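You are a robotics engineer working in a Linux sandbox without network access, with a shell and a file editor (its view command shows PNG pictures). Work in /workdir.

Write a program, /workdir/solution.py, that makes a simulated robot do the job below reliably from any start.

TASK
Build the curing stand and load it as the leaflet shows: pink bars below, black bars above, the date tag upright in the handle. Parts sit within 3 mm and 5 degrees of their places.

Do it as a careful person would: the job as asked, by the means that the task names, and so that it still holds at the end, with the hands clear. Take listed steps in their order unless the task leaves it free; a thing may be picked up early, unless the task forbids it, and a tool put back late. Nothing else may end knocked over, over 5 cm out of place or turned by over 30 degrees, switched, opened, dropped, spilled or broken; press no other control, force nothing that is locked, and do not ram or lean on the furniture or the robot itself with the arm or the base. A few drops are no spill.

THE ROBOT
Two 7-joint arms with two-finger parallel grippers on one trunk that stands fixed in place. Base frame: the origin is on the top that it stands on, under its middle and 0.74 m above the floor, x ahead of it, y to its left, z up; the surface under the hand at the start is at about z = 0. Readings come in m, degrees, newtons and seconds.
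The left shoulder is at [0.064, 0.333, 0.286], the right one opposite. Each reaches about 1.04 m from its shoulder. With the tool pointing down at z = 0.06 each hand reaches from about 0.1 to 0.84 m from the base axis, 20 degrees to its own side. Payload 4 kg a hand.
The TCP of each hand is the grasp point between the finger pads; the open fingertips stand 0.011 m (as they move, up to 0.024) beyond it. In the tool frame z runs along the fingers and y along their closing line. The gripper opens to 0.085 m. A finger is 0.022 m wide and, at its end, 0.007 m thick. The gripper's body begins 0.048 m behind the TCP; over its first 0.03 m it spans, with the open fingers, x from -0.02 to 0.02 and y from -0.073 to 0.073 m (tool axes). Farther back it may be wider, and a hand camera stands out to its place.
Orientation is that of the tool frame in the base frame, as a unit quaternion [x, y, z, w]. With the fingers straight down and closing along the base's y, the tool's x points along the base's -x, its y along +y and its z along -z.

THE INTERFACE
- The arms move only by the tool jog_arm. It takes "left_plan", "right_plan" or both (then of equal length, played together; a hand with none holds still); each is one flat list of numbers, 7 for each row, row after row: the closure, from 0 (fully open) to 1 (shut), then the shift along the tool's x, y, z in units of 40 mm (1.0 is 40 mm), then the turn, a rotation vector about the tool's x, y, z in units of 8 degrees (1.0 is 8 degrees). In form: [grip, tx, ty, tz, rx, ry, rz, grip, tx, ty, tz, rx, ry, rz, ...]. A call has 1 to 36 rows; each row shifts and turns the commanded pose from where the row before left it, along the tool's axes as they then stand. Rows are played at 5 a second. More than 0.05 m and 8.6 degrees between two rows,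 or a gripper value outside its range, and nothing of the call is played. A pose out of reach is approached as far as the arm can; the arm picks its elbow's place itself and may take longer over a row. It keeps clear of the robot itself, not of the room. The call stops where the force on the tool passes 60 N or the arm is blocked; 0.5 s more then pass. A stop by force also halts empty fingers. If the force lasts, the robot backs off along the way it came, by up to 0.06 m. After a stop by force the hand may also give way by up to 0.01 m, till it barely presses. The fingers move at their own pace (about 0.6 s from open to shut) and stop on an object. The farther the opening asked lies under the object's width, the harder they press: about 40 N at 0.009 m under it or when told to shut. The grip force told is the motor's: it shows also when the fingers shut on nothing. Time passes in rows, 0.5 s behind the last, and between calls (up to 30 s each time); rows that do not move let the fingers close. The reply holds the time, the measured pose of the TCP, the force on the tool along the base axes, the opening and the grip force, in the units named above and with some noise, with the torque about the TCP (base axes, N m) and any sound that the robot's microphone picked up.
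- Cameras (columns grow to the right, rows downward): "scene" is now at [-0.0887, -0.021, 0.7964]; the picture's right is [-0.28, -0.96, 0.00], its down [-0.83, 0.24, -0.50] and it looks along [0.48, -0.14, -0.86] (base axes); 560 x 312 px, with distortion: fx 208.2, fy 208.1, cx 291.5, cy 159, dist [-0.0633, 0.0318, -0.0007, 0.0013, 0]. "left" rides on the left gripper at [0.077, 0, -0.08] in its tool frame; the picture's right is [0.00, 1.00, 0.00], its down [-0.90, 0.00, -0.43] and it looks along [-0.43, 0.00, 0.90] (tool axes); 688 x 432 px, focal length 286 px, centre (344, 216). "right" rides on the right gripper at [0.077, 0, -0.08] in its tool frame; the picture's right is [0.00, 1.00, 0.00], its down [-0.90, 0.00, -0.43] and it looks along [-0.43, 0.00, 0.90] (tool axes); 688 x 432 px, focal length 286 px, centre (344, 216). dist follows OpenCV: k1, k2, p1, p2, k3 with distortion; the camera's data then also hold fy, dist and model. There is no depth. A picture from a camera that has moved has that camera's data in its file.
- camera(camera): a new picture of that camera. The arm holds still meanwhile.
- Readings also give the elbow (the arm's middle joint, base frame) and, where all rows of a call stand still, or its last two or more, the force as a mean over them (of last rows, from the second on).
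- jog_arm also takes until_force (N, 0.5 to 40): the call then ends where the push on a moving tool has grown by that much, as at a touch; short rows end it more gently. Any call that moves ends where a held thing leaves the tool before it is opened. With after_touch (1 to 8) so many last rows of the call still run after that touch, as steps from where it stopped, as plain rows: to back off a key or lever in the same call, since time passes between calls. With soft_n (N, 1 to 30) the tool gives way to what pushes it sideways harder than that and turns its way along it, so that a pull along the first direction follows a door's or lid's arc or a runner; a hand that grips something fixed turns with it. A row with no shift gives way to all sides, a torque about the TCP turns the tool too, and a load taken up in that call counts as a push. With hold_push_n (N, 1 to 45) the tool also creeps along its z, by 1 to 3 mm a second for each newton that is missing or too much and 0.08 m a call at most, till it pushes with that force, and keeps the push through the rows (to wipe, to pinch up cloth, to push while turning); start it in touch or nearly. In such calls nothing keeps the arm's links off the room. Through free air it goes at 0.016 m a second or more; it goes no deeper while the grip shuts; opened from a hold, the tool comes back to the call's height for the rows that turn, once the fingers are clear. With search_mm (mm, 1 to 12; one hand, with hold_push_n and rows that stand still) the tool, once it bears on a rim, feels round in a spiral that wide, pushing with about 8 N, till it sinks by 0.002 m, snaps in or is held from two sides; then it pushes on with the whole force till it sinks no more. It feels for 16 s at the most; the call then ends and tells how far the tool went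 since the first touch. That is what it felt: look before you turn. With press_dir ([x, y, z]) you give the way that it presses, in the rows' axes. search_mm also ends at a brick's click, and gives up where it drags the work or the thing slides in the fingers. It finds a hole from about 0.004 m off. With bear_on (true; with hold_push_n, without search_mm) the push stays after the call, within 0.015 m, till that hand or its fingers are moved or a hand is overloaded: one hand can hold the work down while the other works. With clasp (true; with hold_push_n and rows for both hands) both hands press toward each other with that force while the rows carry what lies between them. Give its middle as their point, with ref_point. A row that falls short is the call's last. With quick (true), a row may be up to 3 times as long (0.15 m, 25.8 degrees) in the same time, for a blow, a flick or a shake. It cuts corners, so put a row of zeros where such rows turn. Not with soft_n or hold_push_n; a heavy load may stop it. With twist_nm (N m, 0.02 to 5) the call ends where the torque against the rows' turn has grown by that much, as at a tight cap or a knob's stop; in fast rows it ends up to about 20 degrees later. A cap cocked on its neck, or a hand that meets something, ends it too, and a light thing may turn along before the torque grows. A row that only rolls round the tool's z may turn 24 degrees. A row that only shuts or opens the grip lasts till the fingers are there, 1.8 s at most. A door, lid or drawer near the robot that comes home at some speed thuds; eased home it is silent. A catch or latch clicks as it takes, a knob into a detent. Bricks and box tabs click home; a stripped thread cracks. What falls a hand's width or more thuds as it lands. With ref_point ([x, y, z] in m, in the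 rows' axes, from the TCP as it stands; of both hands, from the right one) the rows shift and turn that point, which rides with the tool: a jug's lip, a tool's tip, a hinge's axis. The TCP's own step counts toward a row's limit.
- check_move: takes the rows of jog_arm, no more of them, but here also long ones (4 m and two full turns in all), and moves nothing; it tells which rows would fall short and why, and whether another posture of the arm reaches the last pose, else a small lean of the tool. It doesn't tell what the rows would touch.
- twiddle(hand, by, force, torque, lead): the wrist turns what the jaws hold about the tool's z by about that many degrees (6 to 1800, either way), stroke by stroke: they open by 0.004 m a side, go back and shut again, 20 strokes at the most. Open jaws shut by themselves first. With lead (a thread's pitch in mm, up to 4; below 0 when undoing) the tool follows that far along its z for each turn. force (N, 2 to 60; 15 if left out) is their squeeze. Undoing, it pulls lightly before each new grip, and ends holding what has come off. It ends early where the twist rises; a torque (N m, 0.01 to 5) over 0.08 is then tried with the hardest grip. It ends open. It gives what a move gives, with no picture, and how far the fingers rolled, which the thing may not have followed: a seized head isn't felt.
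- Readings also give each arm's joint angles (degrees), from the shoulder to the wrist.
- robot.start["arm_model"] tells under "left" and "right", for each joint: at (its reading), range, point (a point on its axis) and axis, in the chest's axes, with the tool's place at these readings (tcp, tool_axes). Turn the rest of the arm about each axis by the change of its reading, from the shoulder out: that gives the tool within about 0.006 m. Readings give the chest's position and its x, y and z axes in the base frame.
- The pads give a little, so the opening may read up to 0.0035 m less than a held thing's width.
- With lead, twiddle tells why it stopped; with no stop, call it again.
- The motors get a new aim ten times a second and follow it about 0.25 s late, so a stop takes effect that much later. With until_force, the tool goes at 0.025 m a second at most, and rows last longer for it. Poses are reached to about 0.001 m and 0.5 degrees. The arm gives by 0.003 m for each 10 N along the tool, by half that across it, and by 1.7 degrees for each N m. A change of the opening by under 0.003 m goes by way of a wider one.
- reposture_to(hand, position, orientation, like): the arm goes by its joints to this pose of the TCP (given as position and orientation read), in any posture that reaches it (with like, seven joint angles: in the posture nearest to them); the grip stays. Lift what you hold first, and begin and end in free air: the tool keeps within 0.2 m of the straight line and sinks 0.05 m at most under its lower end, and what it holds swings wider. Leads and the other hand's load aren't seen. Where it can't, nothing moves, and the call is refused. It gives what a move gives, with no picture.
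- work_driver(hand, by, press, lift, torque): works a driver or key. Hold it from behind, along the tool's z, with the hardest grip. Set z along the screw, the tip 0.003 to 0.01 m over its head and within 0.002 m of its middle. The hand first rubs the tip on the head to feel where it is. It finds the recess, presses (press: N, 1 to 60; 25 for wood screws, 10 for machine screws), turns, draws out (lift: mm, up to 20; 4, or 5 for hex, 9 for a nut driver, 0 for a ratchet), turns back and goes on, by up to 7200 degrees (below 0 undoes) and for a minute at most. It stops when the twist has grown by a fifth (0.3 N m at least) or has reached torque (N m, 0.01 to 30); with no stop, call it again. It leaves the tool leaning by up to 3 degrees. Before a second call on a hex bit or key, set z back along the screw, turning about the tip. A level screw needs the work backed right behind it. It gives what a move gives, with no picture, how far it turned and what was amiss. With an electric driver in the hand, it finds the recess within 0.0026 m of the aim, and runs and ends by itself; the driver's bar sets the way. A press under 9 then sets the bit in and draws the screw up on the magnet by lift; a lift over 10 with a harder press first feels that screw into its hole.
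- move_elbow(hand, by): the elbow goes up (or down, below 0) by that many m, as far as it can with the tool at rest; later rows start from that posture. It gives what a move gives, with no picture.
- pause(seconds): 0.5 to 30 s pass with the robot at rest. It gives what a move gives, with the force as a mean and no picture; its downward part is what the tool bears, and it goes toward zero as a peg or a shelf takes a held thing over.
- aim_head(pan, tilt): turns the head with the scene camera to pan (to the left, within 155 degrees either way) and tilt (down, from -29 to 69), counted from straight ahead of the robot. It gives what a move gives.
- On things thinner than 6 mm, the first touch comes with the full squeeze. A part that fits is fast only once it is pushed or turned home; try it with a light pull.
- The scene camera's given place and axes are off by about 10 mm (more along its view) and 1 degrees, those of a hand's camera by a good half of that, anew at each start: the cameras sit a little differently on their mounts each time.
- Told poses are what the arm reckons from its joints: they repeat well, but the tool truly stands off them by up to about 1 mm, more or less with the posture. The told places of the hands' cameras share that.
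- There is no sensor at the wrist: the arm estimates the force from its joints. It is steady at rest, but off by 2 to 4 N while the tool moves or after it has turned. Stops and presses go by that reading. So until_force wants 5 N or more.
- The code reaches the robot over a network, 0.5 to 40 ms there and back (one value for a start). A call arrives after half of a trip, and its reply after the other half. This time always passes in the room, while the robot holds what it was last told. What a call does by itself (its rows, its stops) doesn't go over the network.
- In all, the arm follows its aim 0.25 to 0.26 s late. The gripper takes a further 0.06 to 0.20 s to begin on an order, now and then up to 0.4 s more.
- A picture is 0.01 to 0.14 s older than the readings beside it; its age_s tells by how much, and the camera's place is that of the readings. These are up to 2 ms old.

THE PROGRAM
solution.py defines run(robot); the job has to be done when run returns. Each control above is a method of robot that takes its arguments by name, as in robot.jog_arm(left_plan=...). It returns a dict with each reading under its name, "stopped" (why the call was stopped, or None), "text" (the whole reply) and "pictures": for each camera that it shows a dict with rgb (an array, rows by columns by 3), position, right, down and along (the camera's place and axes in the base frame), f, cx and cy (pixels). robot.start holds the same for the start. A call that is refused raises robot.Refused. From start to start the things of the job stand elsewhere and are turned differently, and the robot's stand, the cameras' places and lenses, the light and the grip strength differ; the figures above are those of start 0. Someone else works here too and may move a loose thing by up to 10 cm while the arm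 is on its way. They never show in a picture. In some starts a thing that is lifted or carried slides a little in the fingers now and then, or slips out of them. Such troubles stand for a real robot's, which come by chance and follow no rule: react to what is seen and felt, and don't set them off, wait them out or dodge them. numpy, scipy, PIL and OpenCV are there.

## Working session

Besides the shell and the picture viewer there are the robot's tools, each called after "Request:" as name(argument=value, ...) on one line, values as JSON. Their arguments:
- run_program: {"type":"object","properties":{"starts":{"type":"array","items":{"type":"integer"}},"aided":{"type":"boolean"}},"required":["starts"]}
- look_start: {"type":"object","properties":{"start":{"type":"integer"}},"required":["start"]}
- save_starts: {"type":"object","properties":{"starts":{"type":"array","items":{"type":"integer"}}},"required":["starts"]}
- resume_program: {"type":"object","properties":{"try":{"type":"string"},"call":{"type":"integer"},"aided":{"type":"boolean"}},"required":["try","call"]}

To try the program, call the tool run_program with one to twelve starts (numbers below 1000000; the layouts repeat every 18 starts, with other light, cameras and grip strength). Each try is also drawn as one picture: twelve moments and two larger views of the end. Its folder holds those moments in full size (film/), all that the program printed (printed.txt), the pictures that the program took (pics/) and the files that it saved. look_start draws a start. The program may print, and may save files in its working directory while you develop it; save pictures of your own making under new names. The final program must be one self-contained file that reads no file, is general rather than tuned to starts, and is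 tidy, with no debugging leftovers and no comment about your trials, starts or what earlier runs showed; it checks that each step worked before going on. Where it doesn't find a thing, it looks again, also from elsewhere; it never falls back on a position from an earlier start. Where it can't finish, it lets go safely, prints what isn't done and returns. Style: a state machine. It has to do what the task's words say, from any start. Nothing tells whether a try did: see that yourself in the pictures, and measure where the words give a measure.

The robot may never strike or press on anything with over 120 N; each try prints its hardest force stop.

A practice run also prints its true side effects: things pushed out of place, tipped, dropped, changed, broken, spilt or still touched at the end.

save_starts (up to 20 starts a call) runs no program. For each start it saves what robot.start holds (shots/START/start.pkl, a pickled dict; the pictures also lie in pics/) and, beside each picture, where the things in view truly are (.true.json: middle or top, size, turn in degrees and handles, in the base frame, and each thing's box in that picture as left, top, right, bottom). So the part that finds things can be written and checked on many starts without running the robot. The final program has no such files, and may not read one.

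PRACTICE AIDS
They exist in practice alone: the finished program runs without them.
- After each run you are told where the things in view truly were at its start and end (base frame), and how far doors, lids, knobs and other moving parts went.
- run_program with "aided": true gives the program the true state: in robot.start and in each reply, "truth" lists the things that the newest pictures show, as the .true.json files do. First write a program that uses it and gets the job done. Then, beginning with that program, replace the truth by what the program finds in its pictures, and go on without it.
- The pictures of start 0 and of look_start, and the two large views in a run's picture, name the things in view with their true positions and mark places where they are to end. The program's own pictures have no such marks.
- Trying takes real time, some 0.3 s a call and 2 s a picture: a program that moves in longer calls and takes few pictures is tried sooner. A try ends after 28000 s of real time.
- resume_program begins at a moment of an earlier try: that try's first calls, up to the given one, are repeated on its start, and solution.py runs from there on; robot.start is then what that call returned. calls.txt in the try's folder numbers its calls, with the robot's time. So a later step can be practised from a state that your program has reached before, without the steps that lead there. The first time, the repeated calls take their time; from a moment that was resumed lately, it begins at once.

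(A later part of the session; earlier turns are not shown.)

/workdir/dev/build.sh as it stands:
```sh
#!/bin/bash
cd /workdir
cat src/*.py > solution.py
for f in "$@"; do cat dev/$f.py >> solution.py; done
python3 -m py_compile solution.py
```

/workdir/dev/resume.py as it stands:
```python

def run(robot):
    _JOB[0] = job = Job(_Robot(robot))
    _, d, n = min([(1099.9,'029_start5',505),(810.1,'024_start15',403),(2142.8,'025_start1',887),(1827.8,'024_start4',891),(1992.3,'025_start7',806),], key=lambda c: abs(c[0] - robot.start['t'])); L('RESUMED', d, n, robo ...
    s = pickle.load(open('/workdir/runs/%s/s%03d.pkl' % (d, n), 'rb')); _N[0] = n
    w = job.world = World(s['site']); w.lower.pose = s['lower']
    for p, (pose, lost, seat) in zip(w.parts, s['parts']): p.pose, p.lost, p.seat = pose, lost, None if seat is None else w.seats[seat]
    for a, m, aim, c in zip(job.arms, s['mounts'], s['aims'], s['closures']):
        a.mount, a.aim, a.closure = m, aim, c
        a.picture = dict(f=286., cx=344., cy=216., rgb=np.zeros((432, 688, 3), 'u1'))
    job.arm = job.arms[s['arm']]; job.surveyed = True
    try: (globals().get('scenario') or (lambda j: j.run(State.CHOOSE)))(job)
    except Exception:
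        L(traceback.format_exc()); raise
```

```bash
cd /workdir && cat src/08_job.py
```

```text
# ------------------------------------------------------------------------------- the job

class State(Enum):
    PREPARE = auto()
    SURVEY = auto()
    SEARCH = auto()
    EXAMINE = auto()
    CHOOSE = auto()
    MAKE_ROOM = auto()
    DRAG = auto()
    APPROACH = auto()
    GRASP = auto()
    CARRY = auto()
    ALIGN = auto()
    INSERT = auto()
    RELEASE = auto()
    CHECK = auto()
    INSPECT = auto()
    RECOVER = auto()
    REROUTE = auto()
    FINISH = auto()
    DONE = auto()


# Camera stations of the left arm in the site frame: x, y, z and heading; the right arm mirrors them.
OVERVIEWS = ((-0.06, 0.52, 0.36, 45), (0.07, 0.38, 0.36, 0), (-0.02, 0.30, 0.36, -90), (-0.12, 0.20, 0.36, 0))
CLOSE_UPS = ((-0.01, 0.0, 0.20, 0), (-0.03, 0.01, 0.20, -90), (-0.03, 0.04, 0.20, 70))
# How far under a part's width the fingers are told to close, and how far an arm gives outward as it pushes down.
SQUEEZE, SPLAY = 0.011, 0.0004
# Where to feel for an opening that a part has missed, along and across the fingers.
FEELERS = ((0, 0), (0.0011, 0), (-0.0011, 0), (0, 0), (0, 0.001), (0, -0.001), (0.0024, 0), (-0.0024, 0))
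# A part that lies lower than this is taken with the fingertips on the ground, which a light force tells.
THIN, TOUCH = 0.006, 7.0
MOST_SETBACKS, MOST_SHIFTS, FEW_SEARCHES, MOST_SEARCHES = 30, 8, 3, 12


class Job:
    """The state machine.  Each state is a method that returns the next state."""

    def __init__(self, robot):
        self.robot, self.readings = robot, dict(robot.start)
        self.arms = [Arm(robot, side, self.readings) for side in ("left", "right")]
        self.arm = self.world = self.part = self.move = self.pull = self.held = self.goal = None
        self.failures, self.views, self.stuck = Counter(), [], []
        self.setbacks = self.searches = self.misses = self.reroutes = 0
        self.surveyed = False

    def run(self, state=State.PREPARE):
        while state is not State.DONE:
            try:
                state = getattr(self, state.name.lower())()
            except (Setback, self.robot.Refused) as setback:
                print(f"{state.name.lower()}: {setback}")
                self.setbacks += 1
                if state is State.FINISH:
                    return
                state = State.RECOVER if self.setbacks < MOST_SETBACKS else State.FINISH

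    # moving about

    def airspace(self):
        return self.arm.airspace(self.world, None if self.held is None else self.part)

    def load(self):
        return empty_hand() if self.held is None else full_hand(self.part.shape, self.move.grasp.width, self.held)

    def above(self, tool, relief, margin):
        """The lowest pose at or straight above a tool pose that is clear of the relief."""
        return shift(z=relief.rise(place(tool, self.load()), margin)) @ tool

    def way(self, goal):
        """Legs that lead straight up, across to above the goal, and down as far as the air is surely free."""
        def price(route):
            cost, tools = route
            return cost + (0.0 if self.held is None else 0.02 * self.world.peril(tools[:, :3, 3]).sum())

        relief = self.airspace()
        for margin in (0.016, 0.008, 0.002):
            routes = list(self.arm.routes(self.arm.aim, goal, relief, self.load(), margin))
            if routes:
                _, across = min(routes, key=price)
                return across[:1], across[1:], [self.above(goal, relief, margin)]
        return None

    def travel(self, goal):
        legs = self.way(goal)
        if not legs:
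            raise Setback(f"the {self.arm.side} arm finds no way")
        self.arm.follow(*legs)
        self.arm.raise_elbow()
        self.mind_grip()

    def park(self):
        self.travel(self.arm.home())
        if self.arm.tangled():
            self.arm.reposture(self.arm.home())

    def use(self, arm):
        """Park the working arm unless it is this one."""
        if self.arm not in (None, arm):
            self.park()
        self.arm = arm

    def gripping(self):
        width = self.move.grasp.width
        return abs(self.arm.width() - width) < min(0.005, 0.6 * width)

    def mind_grip(self):
        if self.held is not None and not self.gripping():
            raise Setback(f"the {self.part.shape.name} has slipped out of the fingers")

    # looking

    def look_from(self, stations, sway=0.0, lift=0.0):
        """Pictures from stations in the site frame, all turned by `sway` and raised by `lift`."""
        side = self.arm.outward
        return self.look_with([self.world.site @ shift(x, side * y, z + lift) @ turn(z=side * yaw * DEG + sway) @ TOOL_DOWN
                               for x, y, z, yaw in stations])

    def look_around(self, point, height, sway=0.0):
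        """Pictures of a point from three sides, with the tool at a height over the table."""
        azimuth, radius = self.arm.polar(shift(*point) @ TOOL_DOWN)[:2]
        azimuth, radius = np.clip(azimuth, -100 * DEG, 100 * DEG), np.clip(radius, 0.25, 0.58)
        return self.look_with([self.arm.from_polar(azimuth, radius, height, 0, 0, roll + sway) for roll in (-1.8, 0, 1.8)])

    def handiest(self, point):
        """The arms, the one that is better placed for a point first."""
        return sorted(self.arms, key=lambda arm: abs(norm(arm.shoulder[:2] - point[:2]) - 0.38) + 0.1 * (arm is not self.arm))

    def look_with(self, tools):
        """Pictures with the tool at those of the poses that the arm can get to."""
        views = []
        for tool in map(self.arm.leaned, tools):
            if self.way(tool):
                self.travel(tool)
                views.append(self.arm.look())
        return views

    def look_at(self, tool, pose):
        """A picture of the part at a pose, with open fingers, from above and behind a grasp."""
        arm, relief, solids = self.arm, self.airspace(), self.world.screens(self.part)

        def merit(station):
            view = View(arm.picture, station @ arm.mount, station)
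            return (min(visible_share(self.part.shape, pose, view, solids), 0.8) - 2 * norm(station[:3, 3] - tool[:3, 3])
                    - (arm.slack(station) < 0) - 5 * (self.way(station) is None))

        self.travel(max((self.above(shift(z=0.045) @ tool @ shift(z=-back), relief, 0.002)
                         for back in (0, 0.04, 0.08, 0.12)), key=merit))
        if arm.closure:
            arm.set_opening(FULL_OPENING)
        return arm.look()

    def measure_host(self, view, pose):
        """Measure the deck of the present seat anew, beside the part at a pose."""
        host = self.move.seat.host
        solids = self.world.screens(host, [self.part]) + carry(pose, self.part.shape.solids)
        found = fit(host.shape, host.pose, DECK_PLAY, [view], solids)
        if found.support > SURE and found.count > 40:
            host.pose = found.pose

    def measure_held(self, view):
        """Measure how the part sits in the fingers; returns whether it shows well enough."""
        shape, solids = self.part.shape, self.world.screens(self.part)

        def best_from(guesses, **options):
            return best_of(fit(shape, view.tool @ held, IN_HAND, [view], solids, view.tool[:3, :3], **options)
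                           for held in guesses)

        found = best_from([self.held, inv(self.move.grasp.tool)], scales=())
        slides = [shift(x, 0, z) @ turn(y=tilt) @ self.held
                  for x, z, tilt in product((-0.008, 0.008), (-0.002, 0.01), (-0.15, 0, 0.15))]
        slid = best_from([self.held] + (slides if found.support < SURE else []))
        if slid.support > SURE and slid.merit > found.merit + 0.06:
            found = slid
        if found.support > DOUBTFUL:
            self.held = inv(view.tool) @ found.pose
        return found.support > DOUBTFUL or found.count < 25

    def sight(self):
        """The tool pose that seats the held part, from one picture of both the part and the deck."""
        view = self.arm.look()
        self.measure_held(view)
        self.measure_host(view, view.tool @ self.held)
        return self.move.seat.pose @ inv(self.held)

    def adopt(self, moves):
        """Take on the cheapest of the moves that exist; returns whether there was one."""
        self.move = min(filter(None, moves), key=lambda move: move.cost + 0.7 * (move.arm is not self.arm), default=None)
        self.part = self.move.part if self.move else self.part
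        return self.move is not None

    def planner(self, part, without=()):
        return Planner(self.world, self.arms, part, self.failures, without)

    def plan_for(self, parts):
        """Take on the best move that brings one of the parts toward a seat, with the fewest regrasps."""
        return any(self.adopt(self.planner(part).toward_seat(stages) for part in parts) for stages in range(3))

    def blockers(self, wanted):
        """The fewest of the loose parts near some poses that have to go for a stuck part to reach a seat."""
        def nearness(part):
            return min(gap(part.pose, pose)[0] for pose in wanted)

        near = sorted((part for part in self.world.known(self.stuck) if not part.seat and nearness(part) < 0.22), key=nearness)
        for without in [[part] for part in near[:5]] + [near[:count] for count in range(2, len(near) + 1)]:
            if any(self.planner(part, without).toward_seat(stages) for stages in range(3) for part in self.stuck):
                return without
        return []

    # states

    def prepare(self):
        for arm in self.arms:
            arm.withdraw()
        for arm in self.arms:
            arm.reposture(arm.home())
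        for pan, tilt in ((0, 62), (20, 55), (-20, 55)):
            self.robot.aim_head(pan=pan, tilt=tilt)
            picture = self.robot.camera(camera="scene")["pictures"]["scene"]
            score, site = find_site(View(picture, camera_pose(picture)))
            if score > 0.7:
                self.world = World(site)
                return State.SURVEY
        raise Setback("the board with the lower deck is not in sight")

    def survey(self):
        views = []
        for arm in self.arms:
            self.use(arm)
            sway = 0.3 * np.sin(2 * self.setbacks)
            overviews, close_ups = self.look_from(OVERVIEWS, sway), self.look_from(CLOSE_UPS, sway)
            arm.mount, site = calibrate(close_ups + overviews, self.world.site)
            views += [view.remounted(arm.mount) for view in overviews + close_ups]
            self.world = World(site, views)
        self.world.locate(views)
        self.surveyed = True
        return State.CHOOSE

    def search(self):
        """Look for the lost parts: where the first was last seen, then over both halves of the table."""
        world, (lap, stage) = self.world, divmod(self.searches, 3)
        spot, sway = world.lost()[0].pose[:3, 3] + 0.7 * world.lost()[0].pushed, 0.6 * np.sin(2 * lap)
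        self.searches += 1
        if stage == 0:
            self.use(self.handiest(spot)[0])
            self.views, seen = [], self.look_around(spot, 0.25, sway)
        else:
            self.use(self.handiest(spot)[0] if stage == 1 else next(arm for arm in self.arms if arm is not self.arm))
            seen = self.look_from(OVERVIEWS, sway)
        self.views += seen
        world.refresh(seen, world.known())
        if self.views:
            world.locate(self.views)
        return State.EXAMINE if world.lost() and self.views else State.CHOOSE

    def examine(self):
        """Take a close look wherever the pictures hint at a lost part that has tumbled."""
        world = self.world
        for shape in [part.shape for part in world.lost()]:
            pose = world.suspect(shape, self.views)
            if pose is not None:
                self.use(self.handiest(pose[:3, 3])[0])
                views = self.look_around(pose[:3, 3], pose[2, 3] + 0.14, 0.3)
                found = world.weigh(shape, pose @ np.array(shape.lookalikes), TUMBLED, views)
                if found.support > SURE:
                    world.recognise(shape, found)
                else:
                    world.examined.append(pose)
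                world.refresh(views, world.known())
                self.views += views
        return State.CHOOSE

    def choose(self):
        world, self.move = self.world, None
        seats = world.next_seats()
        if not seats:
            return State.FINISH
        loose = world.due()
        if world.lost() and self.searches < (FEW_SEARCHES if loose else MOST_SEARCHES):
            return State.SEARCH
        fallen = [part for part in loose if self.failures[part] and self.failures[part, State.MAKE_ROOM] < MOST_SHIFTS]
        self.stuck = fallen or loose
        if self.plan_for(self.stuck):
            return State.APPROACH
        if any(self.failures[part, State.MAKE_ROOM] < MOST_SHIFTS for part in self.stuck):
            return State.MAKE_ROOM
        print(f"a {seats[0].shape.name} " + ("cannot be taken to its place" if loose else "is nowhere to be seen"))
        return State.FINISH

    def make_room(self):
        """Clear away what blocks the parts that are stuck; a part that cannot be taken is dragged."""
        world = self.world
        wanted = [thing.pose for thing in self.stuck + world.next_seats()]
        self.failures.update((part, State.MAKE_ROOM) for part in self.stuck)
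        for part in self.blockers(wanted) + self.stuck:
            planner = self.planner(part)
            if (part in world.due() and part not in self.stuck and self.plan_for([part])
                    or self.adopt([planner.aside(planner.picks(part.pose), wanted, 0.15)])):
                return State.APPROACH
            self.part, self.pull = part, planner.drag()
            if self.pull:
                return State.DRAG
        self.failures.update({(part, State.MAKE_ROOM): MOST_SHIFTS for part in self.stuck})
        return State.CHOOSE

    def drag(self):
        """Shift a part with the shut fingertips; afterwards it has to be found anew."""
        arm, part, tool, way = self.pull.arm, self.part, self.pull.tool, self.pull.way
        self.use(arm)
        self.travel(tool)
        part.lost, self.searches = True, 0
        arm.set_opening(0.0)
        arm.follow([shift(z=0.015) @ tool], stride=0.02)
        touched = arm.lower(shift(z=-0.014 * self.pull.on_top) @ tool, 0.002, TOUCH)
        if bool(touched) != self.pull.on_top:
            raise Setback(f"the fingertips did not come to bear on the {part.shape.name}")
        if touched:
            arm.rub(way, TOUCH)
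        else:
            arm.jog(arm.rows([[shift(*way) @ tool]], 0.005), until_force=2 * TOUCH)
        part.pushed = (arm.aim - tool)[:3, 3] * (1, 1, 0)
        arm.follow([shift(z=0.04) @ arm.aim], stride=0.01)
        self.travel(arm.aim)
        arm.set_opening(FULL_OPENING)
        return State.CHOOSE

    def approach(self):
        world, part, move = self.world, self.part, self.move
        self.use(move.arm)
        view = self.look_at(move.start @ move.grasp.tool, move.start)
        found = measure(part.shape, [move.start], CLOSE, [view], world.screens(part))
        if part.shape in BARS:
            found.support *= colouring(part.shape, found.pose, [view], world.screens(part))
        if found.support < SURE:
            raise Setback(f"the {part.shape.name} is not where it was")
        distance, angle = gap(move.start, found.pose)
        part.pose = move.start = found.pose
        world.refresh([view], [other for other in world.known([part]) if not other.seat])
        if world.lost() and self.searches < FEW_SEARCHES or distance > 0.004 or angle > 4 * DEG:
            return State.CHOOSE
        return State.GRASP

    def grasp(self):
        arm, part, move = self.arm, self.part, self.move
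        tool, relief = move.start @ move.grasp.tool, Relief(self.world.solids([part]))
        opening = max((round(min(tight_opening(move.grasp) + extra, FULL_OPENING), 4) for extra in (0, 0.004, 0.008, 0.014)),
                      key=lambda width: min(relief.room(hand_in_place(tool[None], width))[0], 0.006) + 0.3 * width)
        tips, slant = place(tool, np.vstack(finger_solids(opening)))[:, 2].min(), way_out(tool)
        depth = max(place(move.start, part.shape.points)[:, 2].max() - tips, 0.0) + 0.008
        entry = shift(*slant * depth / slant[2]) @ tool
        self.travel(entry)
        arm.set_opening(opening)
        arm.follow([entry], stride=0.02)
        if arm.lower(tool, 0.005, 12, slant=slant):
            raise Setback(f"the fingers met something on their way to the {part.shape.name}")
        if np.ptp(place(move.start, part.shape.points)[:, 2]) < THIN:
            arm.set_opening(tight_opening(move.grasp))
            arm.lower(shift(z=-THIN) @ tool, 0.0015, TOUCH)
        arm.set_opening(move.grasp.width - SQUEEZE)
        stray = step_between(np.eye(4), inv(tool) @ arm.tool()) * (1, 0, 1, 0, 1, 0)
        self.held = inv(move.grasp.tool @ nudge(np.eye(4), stray))
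        part.seat, self.reroutes = None, 0
        if not self.gripping() or not (self.measure_held(arm.look()) or self.failures[part] > 1):
            arm.set_opening(opening)
            raise Setback(f"the fingers did not get hold of the {part.shape.name}")
        arm.follow([shift(z=0.03) @ arm.aim], stride=0.008)
        self.mind_grip()
        return State.CARRY

    def carry(self):
        seat = self.move.seat
        self.travel(shift(z=seat.depth + 0.025) @ seat.pose @ inv(self.held))
        self.misses = 0
        return State.ALIGN

    def align(self):
        arm, seat = self.arm, self.move.seat
        goal = self.sight()
        if not np.isfinite(awkwardness(arm, goal[None], self.move.grasp, Relief(self.world.solids([self.part])))[0]):
            raise Setback(f"the {self.part.shape.name} has slid too far in the fingers")
        near = shift(z=seat.depth + 0.012) @ goal
        arm.follow([make_pose(near[:3, :3], np.r_[near[:2, 3], arm.aim[2, 3]])], [near], stride=0.02)
        self.mind_grip()
        goal = self.sight()
        along, across = FEELERS[self.misses]
        inward = unit((arm.shoulder - goal[:3, 3]) * (1, 1, 0))
        self.goal = shift(*along * np.cross(goal[:3, 1], UP) + across * goal[:3, 1] + SPLAY * inward) @ goal
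        return State.INSERT

    def insert(self):
        arm, seat, push = self.arm, self.move.seat, self.part.shape.push
        beyond = 0.002 + 0.0003 * push
        halts = beyond + seat.depth + np.array([0.008, 0.005, 0.002] if seat.depth else [0.005])
        arm.lower(shift(z=-beyond) @ self.goal, 0.0025, push, halts)
        self.mind_grip()
        if arm.tool()[2, 3] - self.goal[2, 3] < (0.003 if self.misses > 2 or not seat.depth else 0.002):
            view = arm.look()
            self.measure_held(view)
            if not seat.depth or seat.holds(view.tool @ self.held, within=0.005):
                return State.RELEASE
        arm.follow([shift(z=seat.depth + 0.02) @ self.goal], stride=0.008)
        self.misses += 1
        if self.misses == (len(FEELERS) if seat.depth else 2):
            raise Setback(f"the {self.part.shape.name} does not go into its place")
        return State.ALIGN

    def release(self):
        arm, part, move = self.arm, self.part, self.move
        arm.set_opening(tight_opening(move.grasp))
        self.held, part.pose = None, move.seat.pose
        arm.follow([shift(z=0.04) @ arm.aim], stride=0.01)
        return State.CHECK

    def check(self):
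        world, part = self.world, self.part
        view = self.look_at(part.pose @ self.move.grasp.tool, part.pose)
        self.measure_host(view, part.pose)
        found = measure(part.shape, [self.move.seat.pose], CLOSE, [view], world.screens(part))
        if found.support < SURE:
            raise Setback(f"the {part.shape.name} is not where it was put")
        world.settle(part, found.pose)
        world.refresh([view], world.known([part]))
        self.searches = 0
        more_to_come = any(seat.shape is part.shape for seat in world.empty_seats())
        return State.CHOOSE if more_to_come and (part.seat or not self.move.seat.depth) else State.INSPECT

    def inspect(self):
        """Look the stand over from several sides; what does not sit right is put in anew."""
        self.move = None
        self.world.audit(self.look_from(CLOSE_UPS, lift=0.11 if self.world.upper.pose[2, 3] > POST_BODY else 0.02))
        return State.CHOOSE

    def recover(self):
        if self.world is None:
            return State.PREPARE
        arm, part, move = self.arm, self.part, self.move
        if move:
            self.failures.update([part, (part, move.arm, move.grasp)])
            if self.held is not None and not self.gripping():
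                part.pose, self.held = arm.tool() @ self.held, None
            if self.held is None:
                part.lost, part.seat, self.move, self.searches = True, None, None, 0
        arm.aim = arm.tool()
        arm.follow([self.above(arm.aim, self.airspace(), 0.002)], stride=0.02)
        if arm.tangled():
            arm.withdraw()
            arm.reposture(arm.home())
        if self.held is not None:
            return State.REROUTE
        arm.set_opening(FULL_OPENING)
        return State.CHOOSE if self.surveyed else State.SURVEY

    def reroute(self):
        """Find another place for the part in the hand: a seat at first, then somewhere to take it anew."""
        world, part, move = self.world, self.part, self.move
        self.reroutes += 1
        planner = self.planner(part)
        grasp = replace(move.grasp, tool=inv(self.held))
        picks, seats = [replace(move, grasp=grasp, start=move.arm.aim @ self.held)], world.next_seats()
        if self.reroutes == 1 and part.shape is seats[0].shape and grasp.lean < part.shape.steepest:
            others = [seat for seat in planner.variants(seats) if gap(seat.pose, move.seat.pose)[0] > 0.03]
            self.move = planner.first_passable(planner.deliveries(picks, others)) or move
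        if self.move is move and self.reroutes < 4:
            self.move = planner.aside(picks, [move.seat.pose], 0.03) or move
        if self.move is not move:
            return State.CARRY
        self.put_down()
        raise Setback(f"had to put the {part.shape.name} down")

    def put_down(self):
        """Lower the held part onto open ground, or else where the hand is, and let go of it."""
        arm, part = self.arm, self.part
        spots = self.planner(part).spots(part.shape.rests[-1][2][0])[::12]
        for spot in sorted(spots, key=lambda spot: norm(spot.pose[:3, 3] - arm.aim[:3, 3])):
            goal = shift(*(spot.pose - arm.aim @ self.held)[:2, 3]) @ arm.aim
            if self.way(goal):
                self.travel(goal)
                break
        arm.lower(shift(z=-0.005 - place(arm.aim, self.load())[:, 2].min()) @ arm.aim, 0.004, 8)
        arm.set_opening(tight_opening(self.move.grasp))

    def finish(self):
        if self.held is not None and self.gripping():
            self.put_down()
        self.held = None
        missing = Counter(seat.shape.name for seat in self.world.empty_seats()) if self.world else {}
        print("not in place: " + ", ".join(f"{count} x {name}" for name, count in missing.items()) if missing else "done")
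        if self.arm:
            self.park()
        return State.DONE


def run(robot):
    Job(robot).run()
```

```bash
cd /workdir && cat dev/log.py; cat dev/h_drop.py; cat dev/b2.sh; cat dev/mkres.sh; ls runs | tr '\n' ' '; df -h . | tail -1
```

```text
# ---- dev logging
import pickle, time, traceback, os
np.set_printoptions(precision=2, suppress=True, linewidth=200)
_LOG = open('log.txt', 'w'); _N = [0, 0]; _JOB = [None]
def L(*a):
    print(*a, file=_LOG, flush=True)
def _mm(step): return np.r_[1000 * step[:3], step[3:] / DEG]
class _Robot:
    def __init__(s, r): s._r = r; s.start = r.start; s.Refused = r.Refused
    def __getattr__(s, n):
        f = getattr(s._r, n)
        def g(**k):
            r = f(**k); _N[0] += 1
            sd = 'left' if 'left_plan' in k or k.get('hand') == 'left' else 'right'
            if n == 'camera' and r.get('truth'): pickle.dump(r['truth'], open('t%03d.pkl' % _N[0], 'wb'))
            if n != 'camera':
                o = {a: b for a, b in k.items() if not a.endswith('plan') and a not in ('position', 'orientation', 'like', 'hand')}
                L('   #%d %.0fs %s %s rows=%d %s p=%s F=%s w=%.1f g=%.0f J=%s%s' % (_N[0], r['t'], n, sd[0], len(k.get(sd + '_plan', [])) // 7, o or '', 1000 * np.array(r[sd + '_position']), np.round(r[sd + '_wrist_force']), 1000 * r[sd + '_grip_width'], r[sd + '_grip_force'], np.round(r[sd + '_joint angles']).astype(int), ' STOP ' + str(r['stopped'])[:100] if r['stopped'] else ''))
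                known = ('stopped in', 'right joints allow', 'left joints allow', 't:', 'left_', 'right_', 'chest', 'head ', 'pictures')
                extra = [l for l in r['text'].splitlines() if not l.startswith(known)]
                if extra: L('      text', extra)
            return r
        return g
def _snap(job):
    w = job.world
    if w is None: return None
    return dict(site=w.site, lower=w.lower.pose, parts=[(p.pose, p.lost, w.seats.index(p.seat) if p.seat else None) for p in w.parts],
                part=w.parts.index(job.part) if job.part in w.parts else None, held=job.held, mounts=[a.mount for a in job.arms],
                aims=[a.aim for a in job.arms], closures=[a.closure for a in job.arms], arm=job.arms.index(job.arm) if job.arm else None)
_look = Arm.look
def _lk(self):
    v = _look(self); _N[1] += 1
    pic = {k: x for k, x in v.picture.items() if k != 'rgb'}
    pickle.dump((self.side, pic, v.pose, v.tool, v.opening, _snap(_JOB[0])), open('v%03d.pkl' % _N[0], 'wb'))
    v.num = _N[0]; L('   #%d look' % _N[0], self.side)
    return v
Arm.look = _lk
_fit = fit
def fit(shape, guess, spread, views, solids=(), axes=np.eye(3), **k):
    f = _fit(shape, guess, spread, views, solids, axes, **k)
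    if len(views) == 1 and not k.get('scales'):
        st = step_between(guess, f.pose); st = np.r_[st[:3] @ axes, st[3:] @ axes]
        L('      fit' + ('0' if k else ''), shape.name, 's=%.2f n=%d' % (f.support, f.count), 'd', _mm(st), 'sig', _mm(f.sigma), 'at', 1000 * f.pose[:3, 3])
    return f
def _wrap(name):
    f = getattr(Job, name)
    def g(self):
        t0 = time.process_time(); L('%s (#%d)' % (name.upper(), _N[0]))
        pickle.dump(_snap(self), open('s%03d.pkl' % _N[0], 'wb')) if name == 'choose' else None
        try: r = f(self)
        except Exception as e:
            L('  !!', repr(e)); raise
        if name in ('choose', 'make_room') and r is State.APPROACH:
            m = self.move; L('  ->', self.part.shape.name, self.world.parts.index(self.part), m.arm.side, 'cost %.1f lean %.0f width %.0f depth %.0f' % (m.cost, m.grasp.lean / DEG, 1000 * m.grasp.width, 1000 * m.seat.depth), 'from', 1000 * m.start[:3, 3], 'to', 1000 * m.seat.pose[:3, 3], 'cpu %.1f' % (time.process_time() - t0))
        if name == 'make_room' and r is State.DRAG:
            m = self.pull; L('  !! drag', self.part.shape.name, m.arm.side, 'top' if m.on_top else 'behind', 'cost %.1f' % m.cost, 'at', np.round(1000 * m.tool[:3, 3]), 'z', m.tool[:3, 2], 'by', np.round(1000 * m.way), 'cpu %.1f' % (time.process_time() - t0))
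        if name in ('survey', 'search', 'inspect', 'examine'):
            L('  lost', [p.shape.name for p in self.world.lost()], 'cpu %.1f' % (time.process_time() - t0))
        if name == 'check' and self.move.seat.depth: L('  seat', bool(self.part.seat), 'lost', self.part.lost)
        if name == 'inspect' and self.world.parts[1].seat: L('  lost/tag top %.1f' % (1000 * (inv(self.world.seats[-1].pose) @ self.world.parts[1].pose @ shift(z=TAG_HALF[2]))[1, 3]))
        if name == 'insert' and r is not State.RELEASE: L('  left MISS')
        if name == 'inspect': L('  lost/audit', ' '.join('%s%s%.1f/%.1f' % (p.shape.name[:2], '' if p.seat else '!', *np.divide(min(q.miss(p.pose) for q in self.world.seats if q.shape is p.shape), (0.001, DEG))) for p in self.world.uncovered(self.world.known()) if p.seat or norm((p.pose - self.world.site)[:2, 3]) < 0.16))
        if name == 'check' and self.world.lost(): L('  lost', [p.shape.name for p in self.world.lost()])
        return r
    setattr(Job, name, g)
for _s in State:
    if _s is not State.DONE: _wrap(_s.name.lower())
def run(robot):
    _JOB[0] = job = Job(_Robot(robot))
    try: job.run()
    except Exception:
        L(traceback.format_exc()); raise
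_jog = Arm.jog
def _jg(self, rows, **o):
    before = self.aim
    r = _jog(self, rows, **o)
    if r is None and o: L('      err', _mm(step_between(self.aim, self.tool())))
    return r
Arm.jog = _jg
_holds = Seat.holds
def _hd(self, pose, **k):
    j = _JOB[0]
    if j and j.held is not None and j.move and self is j.move.seat:
        L('  left', _mm(step_between(self.pose, pose)), 'tool dz %.1f' % (1000 * (j.arm.tool()[2, 3] - j.goal[2, 3])))
    return _holds(self, pose, **k)
Seat.holds = _hd
_mh = Job.measure_held
def _mhl(self, view):
    before = self.held; r = _mh(self, view); st = step_between(before, self.held)
    if norm(st[:3]) > 0.003 or norm(st[3:]) > 3 * DEG or not r: L('  !! held', self.part.shape.name, r, '#%d' % _N[0], np.round(_mm(st), 1))
    return r
Job.measure_held = _mhl
_sus = World.suspect
def _susl(self, shape, views):
    p = _sus(self, shape, views); L('  !! suspect', shape.name, '#%d' % _N[0], None if p is None else np.round(1000 * p[:3, 3])); return p
World.suspect = _susl
_rec = World.recognise
def _recl(self, shape, found):
    if _JOB[0].surveyed: L('  !! found', shape.name, '%.2f' % found.support, np.round(1000 * found.pose[:3, 3]), 'up', np.round(found.pose[2, :3], 2))
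    _rec(self, shape, found)
World.recognise = _recl

# ---- dev: let go of parts on the way
import json
_R = [None]; _DROPS = Counter(); _TRUTH = [None]
_ODDS = {'pink bar': (0.5, 1), 'post': (0.6, 1), 'upper deck': (0.6, 1), 'black bar': (0.6, 1), 'date tag': (1.0, 2)}
_carry = Job.carry
def _dropping(self):
    if _R[0] is None: _R[0] = np.random.default_rng(int(1e6 * abs(self.world.site[0, 3])) % 100000)
    rng = _R[0]; odds, most = _ODDS[self.part.shape.name]
    _DROPS[self.part] += 1
    seat = self.move.seat
    if _DROPS[self.part] <= most and rng.random() < odds:
        legs = self.way(shift(z=seat.depth + 0.025) @ seat.pose @ inv(self.held))
        if legs:
            rows = [list(r) for r in self.arm.rows(legs)]
            k = int(rng.integers(2, max(len(rows) - 3, 3))); rows = rows[:k + 3]
            self.arm.closure = float(np.clip(1 - (self.move.grasp.width + 0.012) / FULL_OPENING, 0, 1))
            for r in rows[k:]: r[0] = self.arm.closure
            self.arm.jog(rows + self.arm.still(2))
            L('  !! DROP', self.part.shape.name, 'at', np.round(1000 * self.arm.tool()[:3, 3]), '#%d' % _N[0])
            self.mind_grip()
    return _carry(self)
Job.carry = _dropping
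_print = print
def print(*a, **k):
    if 'file' in k or 'slipped out' not in str(a): _print(*a, **k)
#!/bin/bash
/workdir/dev/brief.sh "$@" | sed 's/ | suspect [a-z ]* #[0-9]* None//g; s/ | suspect [a-z ]* #[0-9]* \[[^]]*\] | found/ | F/g; s/Setback(.the fingers did not get hold of the/NOHOLD/; s/ cost [0-9.]* lean/ L/; s/ width / w/; s/ depth 0//; s/\(\[[-0-9. ]*\)\]/\1]/; s/\([0-9][0-9]\)\.[0-9]*/\1/g; s/ up \[/ u[/g' | cut -c1-230 | grep -v '^$'
#!/bin/bash
# usage: [HOOK=h_x] mkres.sh RUN:CALL ...; one build that restores whichever saved state matches the resumed time
cd /workdir
T=""
for c in "$@"; do r=${c%:*}; n=${c#*:}; t=$(awk -v n=$n '$1==n{print $2}' runs/$r/calls.txt); T="$T($t,'$r',$n),"; done
cat > dev/resume.py <<EOT

def run(robot):
    _JOB[0] = job = Job(_Robot(robot))
    _, d, n = min([$T], key=lambda c: abs(c[0] - robot.start['t'])); L('RESUMED', d, n, robot.start['t'])
    s = pickle.load(open('/workdir/runs/%s/s%03d.pkl' % (d, n), 'rb')); _N[0] = n
    w = job.world = World(s['site']); w.lower.pose = s['lower']
    for p, (pose, lost, seat) in zip(w.parts, s['parts']): p.pose, p.lost, p.seat = pose, lost, None if seat is None else w.seats[seat]
    for a, m, aim, c in zip(job.arms, s['mounts'], s['aims'], s['closures']):
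        a.mount, a.aim, a.closure = m, aim, c
        a.picture = dict(f=286., cx=344., cy=216., rgb=np.zeros((432, 688, 3), 'u1'))
    job.arm = job.arms[s['arm']]; job.surveyed = True
    try: (globals().get('scenario') or (lambda j: j.run(State.CHOOSE)))(job)
    except Exception:
        L(traceback.format_exc()); raise
EOT
dev/build.sh log resume $HOOK
002_start1 003_start0 004_start7 005_start7 006_start0 006_start12 007_start10 007_start11 007_start15 007_start16 007_start2 007_start3 007_start7 007_start8 008_start7 009_start7 010_start7 011_start3 012_start0 013_start0 014_start0 015_start0 016_start0 017_start1 017_start10 017_start3 017_start7 018_start1 019_start7 020_start1 020_start10 020_start4 020_start5 021_start5 022_start18 022_start20 022_start21 022_start24 022_start25 022_start26 022_start27 022_start29 023_start21 023_start27 023_start30 023_start31 023_start32 023_start33 023_start34 023_start35 024_start12 024_start15 024_start4 024_start8 025_start0 025_start1 025_start2 025_start3 025_start5 025_start7 026_start36 027_start5 028_start5 029_start5 030_start5 031_start4 032_start37 032_start38 032_start39 032_start40 032_start41 032_start42 032_start43 032_start44 032_start45 032_start46 033_start10 033_start11 033_start13 033_start14 033_start16 033_start17 033_start6 033_start9 /dev/vda        252G  5.9G   76G   8% /
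```

```bash
cd /workdir && grep -l "DRAG" runs/*/log.txt | while read f; do echo "== $f"; grep -c "^.*DRAG" $f; done 2>/dev/null | paste - - | head -40; grep -n -A3 "DRAG" runs/033_start13/log.txt | cut -c1-220 | head -40
```

```text
== runs/027_start5/log.txt	2
== runs/028_start5/log.txt	8
== runs/029_start5/log.txt	2
== runs/030_start5/log.txt	4
== runs/032_start39/log.txt	1
== runs/033_start13/log.txt	8
== runs/033_start16/log.txt	8
== runs/033_start6/log.txt	8
== runs/033_start9/log.txt	1
1561:DRAG (#659)
1562-   #660 1273s jog_arm l rows=24  p=[272.9 693.5 329.9] F=[ 0.  1. -2.] w=85.3 g=0 J=[-34  17  36  85 -10  82  10]
1563-   #661 1274s jog_arm l rows=3  p=[270.1 694.1 329.7] F=[ 0.  2. -2.] w=85.3 g=0 J=[-34  17  36  85 -10  82  10]
1564-   #662 1275s move_elbow l rows=0 {'by': 0.2} p=[270.  694.1 329.7] F=[ 0.  2. -2.] w=85.3 g=0 J=[-34  17  36  85 -10  82  10]
--
1606:DRAG (#685)
1607-   #686 1346s jog_arm r rows=6  p=[262.8  84.8 135.2] F=[ 2.  1. -2.] w=85.3 g=0 J=[ 62  32  -3  98   2  50 114]
1608-   #687 1348s jog_arm r rows=3  p=[262.9  84.9 135.3] F=[ 2.  1. -2.] w=0.0 g=29 J=[ 62  32  -3  98   2  50 114]
1609-   #688 1350s jog_arm r rows=7  p=[263.   84.6  51.8] F=[ 0.  0. -2.] w=0.0 g=29 J=[ 62  40  -4 102   4  38 112]
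--
1639:DRAG (#704)
1640-   #705 1394s jog_arm r rows=9  p=[262.8  85.4 134.8] F=[0. 1. 0.] w=85.3 g=0 J=[ 56  32 -11  98   8  51 109]
1641-   #706 1395s jog_arm r rows=3  p=[262.8  85.4 134.8] F=[0. 0. 0.] w=0.0 g=29 J=[ 56  32 -11  98   8  51 109]
1642-   #707 1397s jog_arm r rows=7  p=[262.5  84.8  51.2] F=[ 0.  0. -2.] w=0.0 g=28 J=[ 58  40  -9 102  10  38 108]
--
1672:DRAG (#723)
1673-   #724 1441s jog_arm r rows=9  p=[264.   85.  135.2] F=[-0.  1.  2.] w=85.3 g=0 J=[ 46  35 -27  97  18  53 100]
1674-   #725 1442s jog_arm r rows=3  p=[264.   85.  135.3] F=[-0.  1.  2.] w=0.0 g=27 J=[ 46  35 -27  97  18  53 100]
1675-   #726 1444s jog_arm r rows=7  p=[263.5  84.9  51.9] F=[ 0. -2.  2.] w=0.0 g=28 J=[ 49  42 -23 102  23  41  96]
--
1703:DRAG (#741)
1704-   #742 1487s jog_arm r rows=9  p=[263.9  83.9 135.3] F=[-0.  2. -1.] w=85.3 g=0 J=[ 47  34 -26  98  18  52 100]
1705-   #743 1489s jog_arm r rows=3  p=[263.9  83.9 135.4] F=[-1.  2. -1.] w=0.0 g=28 J=[ 47  34 -26  98  18  52 100]
1706-   #744 1491s jog_arm r rows=7  p=[263.9  83.9  51.9] F=[-2.  1. -1.] w=0.0 g=27 J=[ 50  42 -21 102  22  40  97]
--
1734:DRAG (#759)
1735-   #760 1532s jog_arm r rows=9  p=[263.7  84.6 136.2] F=[ 1. -1. -1.] w=85.3 g=0 J=[ 48  34 -24  97  17  52 102]
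1736-   #761 1534s jog_arm r rows=3  p=[263.7  84.5 136.1] F=[ 1. -0. -1.] w=0.0 g=26 J=[ 48  34 -24  97  17  52 101]
1737-   #762 1535s jog_arm r rows=7  p=[263.5  84.2  52.3] F=[ 1. -2.  1.] w=0.0 g=26 J=[ 51  42 -20 102  20  40  99]
--
1761:DRAG (#775)
1762-   #776 1574s jog_arm r rows=8  p=[266.   84.8 135.7] F=[-1. -0. -1.] w=85.3 g=0 J=[ 49  34 -21  97  15  52 104]
1763-   #777 1576s jog_arm r rows=3  p=[266.   84.9 135.7] F=[-1. -0. -1.] w=0.0 g=29 J=[ 49  34 -21  97  15  52 104]
1764-   #778 1578s jog_arm r rows=7  p=[266.2  85.   51.7] F=[ 1.  3. -0.] w=0.0 g=29 J=[ 52  41 -17 102  18  39 101]
--
1795:DRAG (#794)
1796-   #795 1622s jog_arm r rows=9  p=[270.1  85.1 135.3] F=[-1. -1. -1.] w=85.3 g=0 J=[ 50  34 -20  97  13  52 105]
1797-   #796 1623s jog_arm r rows=3  p=[270.   85.1 135.2] F=[-2. -2. -0.] w=0.0 g=27 J=[ 50  34 -20  97  14  52 105]
1798-   #797 1625s jog_arm r rows=7  p=[269.8  85.7  52. ] F=[ 1. -2. -2.] w=0.0 g=28 J=[ 52  42 -16 101  16  40 102]
```

```bash
cd /workdir && for r in 027_start5 028_start5 029_start5 030_start5 032_start39 033_start13 033_start16 033_start6 033_start9; do echo "== $r"; grep -E "!! (drag|found)" runs/$r/log.txt | awk '/drag/{p=1} p' | cut -c1-150 | head -6; done; sed -n 1606,1622p runs/033_start13/log.txt | cut -c1-200
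```

```text
== 027_start5
  !! drag post right cost 7.2 at [476. -13.  43.] z [ 0.  0. -1.] by [ -0. 248.   0.] cpu 1.6
  !! found post 0.70 [477.  44.   9.] up [0.99 0.1  0.  ]
  !! drag post left cost 9.6 at [477.   4.  44.] z [ 0.    0.21 -0.98] by [ 0. 29.  0.] cpu 1.1
  !! found post 0.76 [478.  64.   9.] up [ 0.99  0.1  -0.  ]
== 028_start5
  !! drag post right behind cost 7.8 at [476.  73.  39.] z [ 0.  0. -1.] by [   0. -150.    0.] cpu 2.2
  !! found post 0.56 [479. -59.  11.] up [ 1.   -0.09  0.01]
  !! drag post right behind cost 7.7 at [479.  27.  40.] z [ 0.  0. -1.] by [   0. -101.    0.] cpu 2.9
  !! found post 0.57 [480. -88.  11.] up [ 1.    0.07 -0.01]
  !! drag post left behind cost 7.6 at [480.  -2.  40.] z [ 0.  0. -1.] by [  0. -73.   0.] cpu 2.7
  !! found post 0.58 [ 480. -132.   11.] up [-0.    1.    0.01]
== 029_start5
  !! drag post right behind cost 7.5 at [476.  73.  38.] z [ 0.  0. -1.] by [   0. -150.    0.] cpu 1.6
  !! found post 0.59 [ 477. -137.    9.] up [-0.25  0.97 -0.  ]
  !! drag post right top cost 6.7 at [ 474. -171.   45.] z [ 0.    0.42 -0.91] by [  0. -75.   0.] cpu 2.0
  !! found post 0.58 [ 477. -151.    9.] up [ 1.    0.08 -0.  ]
== 030_start5
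  !! drag post right top cost 7.4 at [ 476. -150.   44.] z [ 0.1   0.18 -0.98] by [   0. -150.    0.] cpu 2.4
  !! found post 0.65 [ 480. -176.    9.] up [1.   0.08 0.  ]
  !! drag post right top cost 5.5 at [ 480. -206.   42.] z [-0.  0. -1.] by [   0. -110.    0.] cpu 4.6
  !! found post 0.67 [ 481. -212.    9.] up [1.   0.08 0.  ]
  !! drag post right behind cost 4.2 at [ 477. -135.   38.] z [ 0.    0.67 -0.74] by [  0. -85.   0.] cpu 4.4
  !! found post 0.73 [ 481. -266.    9.] up [ 1.    0.08 -0.  ]
== 032_start39
  !! drag black bar right behind cost 1.0 at [ 519. -154.   44.] z [ 0.1   0.18 -0.98] by [ 74. -42.   0.] cpu 5.0
  !! found black bar 0.63 [ 649. -230.   14.] up [ 0.01  1.   -0.  ]
== 033_start13
  !! drag date tag right behind cost 1.2 at [301.  34.  53.] z [ 0.42  0.   -0.91] by [-32.  56.   0.] cpu 11.7
  !! found date tag 0.83 [282.  78.  11.] up [0. 1. 0.]
  !! drag date tag right top cost 2.0 at [263.  85.  37.] z [ 0.  0. -1.] by [-25. -43.   0.] cpu 7.3
  !! found date tag 0.81 [282.  77.  11.] up [-0.  1.  0.]
  !! drag date tag right top cost 2.0 at [263.  84.  37.] z [ 0.  0. -1.] by [-25. -43.   0.] cpu 8.0
  !! found date tag 0.81 [282.  77.  11.] up [0. 1. 0.]
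== 033_start16
  !! drag upper deck right top cost 1.7 at [344.  91.  46.] z [ 0. -0. -1.] by [-26. -15.   0.] cpu 8.0
  !! found upper deck 0.83 [306.   3.  22.] up [-0. -0.  1.]
  !! drag upper deck right top cost 1.7 at [344.  92.  46.] z [ 0. -0. -1.] by [-26. -15.   0.] cpu 8.1
  !! found upper deck 0.84 [306.   3.  22.] up [-0. -0.  1.]
  !! drag upper deck right top cost 1.7 at [344.  92.  46.] z [ 0. -0. -1.] by [-26. -15.   0.] cpu 8.2
  !! found upper deck 0.82 [306.   3.  22.] up [ 0. -0.  1.]
== 033_start6
  !! drag upper deck left top cost 1.8 at [ 208. -104.   50.] z [ 0. -0. -1.] by [-25.  43.   0.] cpu 6.3
  !! found upper deck 0.78 [152. -24.  21.] up [ 0.08 -0.02  1.  ]
  !! drag upper deck left top cost 1.8 at [ 207. -103.   50.] z [ 0. -0. -1.] by [-25.  43.   0.] cpu 4.7
  !! found upper deck 0.78 [151. -24.  21.] up [ 0.08 -0.02  1.  ]
  !! drag upper deck left top cost 1.8 at [ 207. -103.   50.] z [-0. -0. -1.] by [-25.  43.   0.] cpu 4.9
  !! found upper deck 0.79 [150. -21.  21.] up [ 0.08 -0.02  1.  ]
== 033_start9
  !! drag upper deck left top cost 0.6 at [ 316. -121.   46.] z [-0. -0. -1.] by [-75. 130.   0.] cpu 11.5
  !! found upper deck 0.82 [247.  24.  22.] up [-0. -0.  1.]
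  !! found post 0.71 [350. -17.  18.] up [0.26 0.97 0.  ]
  !! found black bar 0.76 [337. 337.  54.] up [ 0.01 -0.02  1.  ]
  !! found pink bar 0.79 [462. 349.  50.] up [0. 0. 1.]
DRAG (#685)
   #686 1346s jog_arm r rows=6  p=[262.8  84.8 135.2] F=[ 2.  1. -2.] w=85.3 g=0 J=[ 62  32  -3  98   2  50 114]
   #687 1348s jog_arm r rows=3  p=[262.9  84.9 135.3] F=[ 2.  1. -2.] w=0.0 g=29 J=[ 62  32  -3  98   2  50 114]
   #688 1350s jog_arm r rows=7  p=[263.   84.6  51.8] F=[ 0.  0. -2.] w=0.0 g=29 J=[ 62  40  -4 102   4  38 112]
   #689 1353s jog_arm r rows=16 {'until_force': 7.0} p=[263.6  84.7  37.4] F=[0. 2. 1.] w=0.0 g=29 J=[ 62  42  -3 102   3  36 114] STOP stopped in row 11 (right hand): the force on the tool changed by
   #690 1354s jog_arm r rows=5 {'hold_push_n': 7.0, 'press_dir': [-0.0059959160571752, 0.004005943916785166, 0.9999740003639951]} p=[258.7  77.9  37.2] F=[3. 4. 5.] w=0.0 g=27 J=[ 62  40  -3 105   3  
      err [ 1.36  4.02 -0.2   0.92 -0.57 -0.  ]
   #691 1356s jog_arm r rows=6 {'hold_push_n': 7.0, 'press_dir': [0.003987836498703554, -0.0120035078561779, 0.9999200032798657]} p=[251.6  63.5  37.2] F=[2. 5. 6.] w=0.0 g=26 J=[ 62  40  -3 108   3  
      err [ 0.52  0.44 -0.    0.34 -0.34  0.11]
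   #692 1358s jog_arm r rows=5 {'hold_push_n': 7.0, 'press_dir': [-0.0, -0.001999998000002, 0.9999980000019999]} p=[244.6  51.6  33.4] F=[2. 4. 5.] w=0.0 g=26 J=[ 62  39  -3 110   3  32 113]
      err [-0.22 -0.64 -3.8  -0.46  0.34  0.12]
   #693 1359s jog_arm r rows=4 {'hold_push_n': 7.0, 'press_dir': [-0.011999136062203526, 0.011999136062203526, 0.999856010367254]} p=[239.   42.6  33.3] F=[4. 5. 6.] w=0.0 g=26 J=[ 62  38  -3 112   3 
      err [ 0.44  1.18 -0.1   0.34 -0.   -0.23]
   #694 1361s jog_arm r rows=7  p=[237.2  37.7  68. ] F=[ 1. -0. -1.] w=0.0 g=29 J=[ 61  34  -4 111   3  36 113]
   #695 1362s jog_arm r rows=3  p=[238.5  43.   72.9] F=[-0.  0.  0.] w=0.0 g=29 J=[ 61  34  -4 111   4  36 112]
   #696 1364s jog_arm r rows=7  p=[239.   43.5 190.2] F=[ 0. -0. -0.] w=0.0 g=29 J=[ 60  22  -5 102   2  56 114]
   #697 1366s jog_arm r rows=3  p=[239.   43.5 190.1] F=[ 0. -0. -1.] w=85.3 g=0 J=[ 60  22  -5 102   2  56 114]
```

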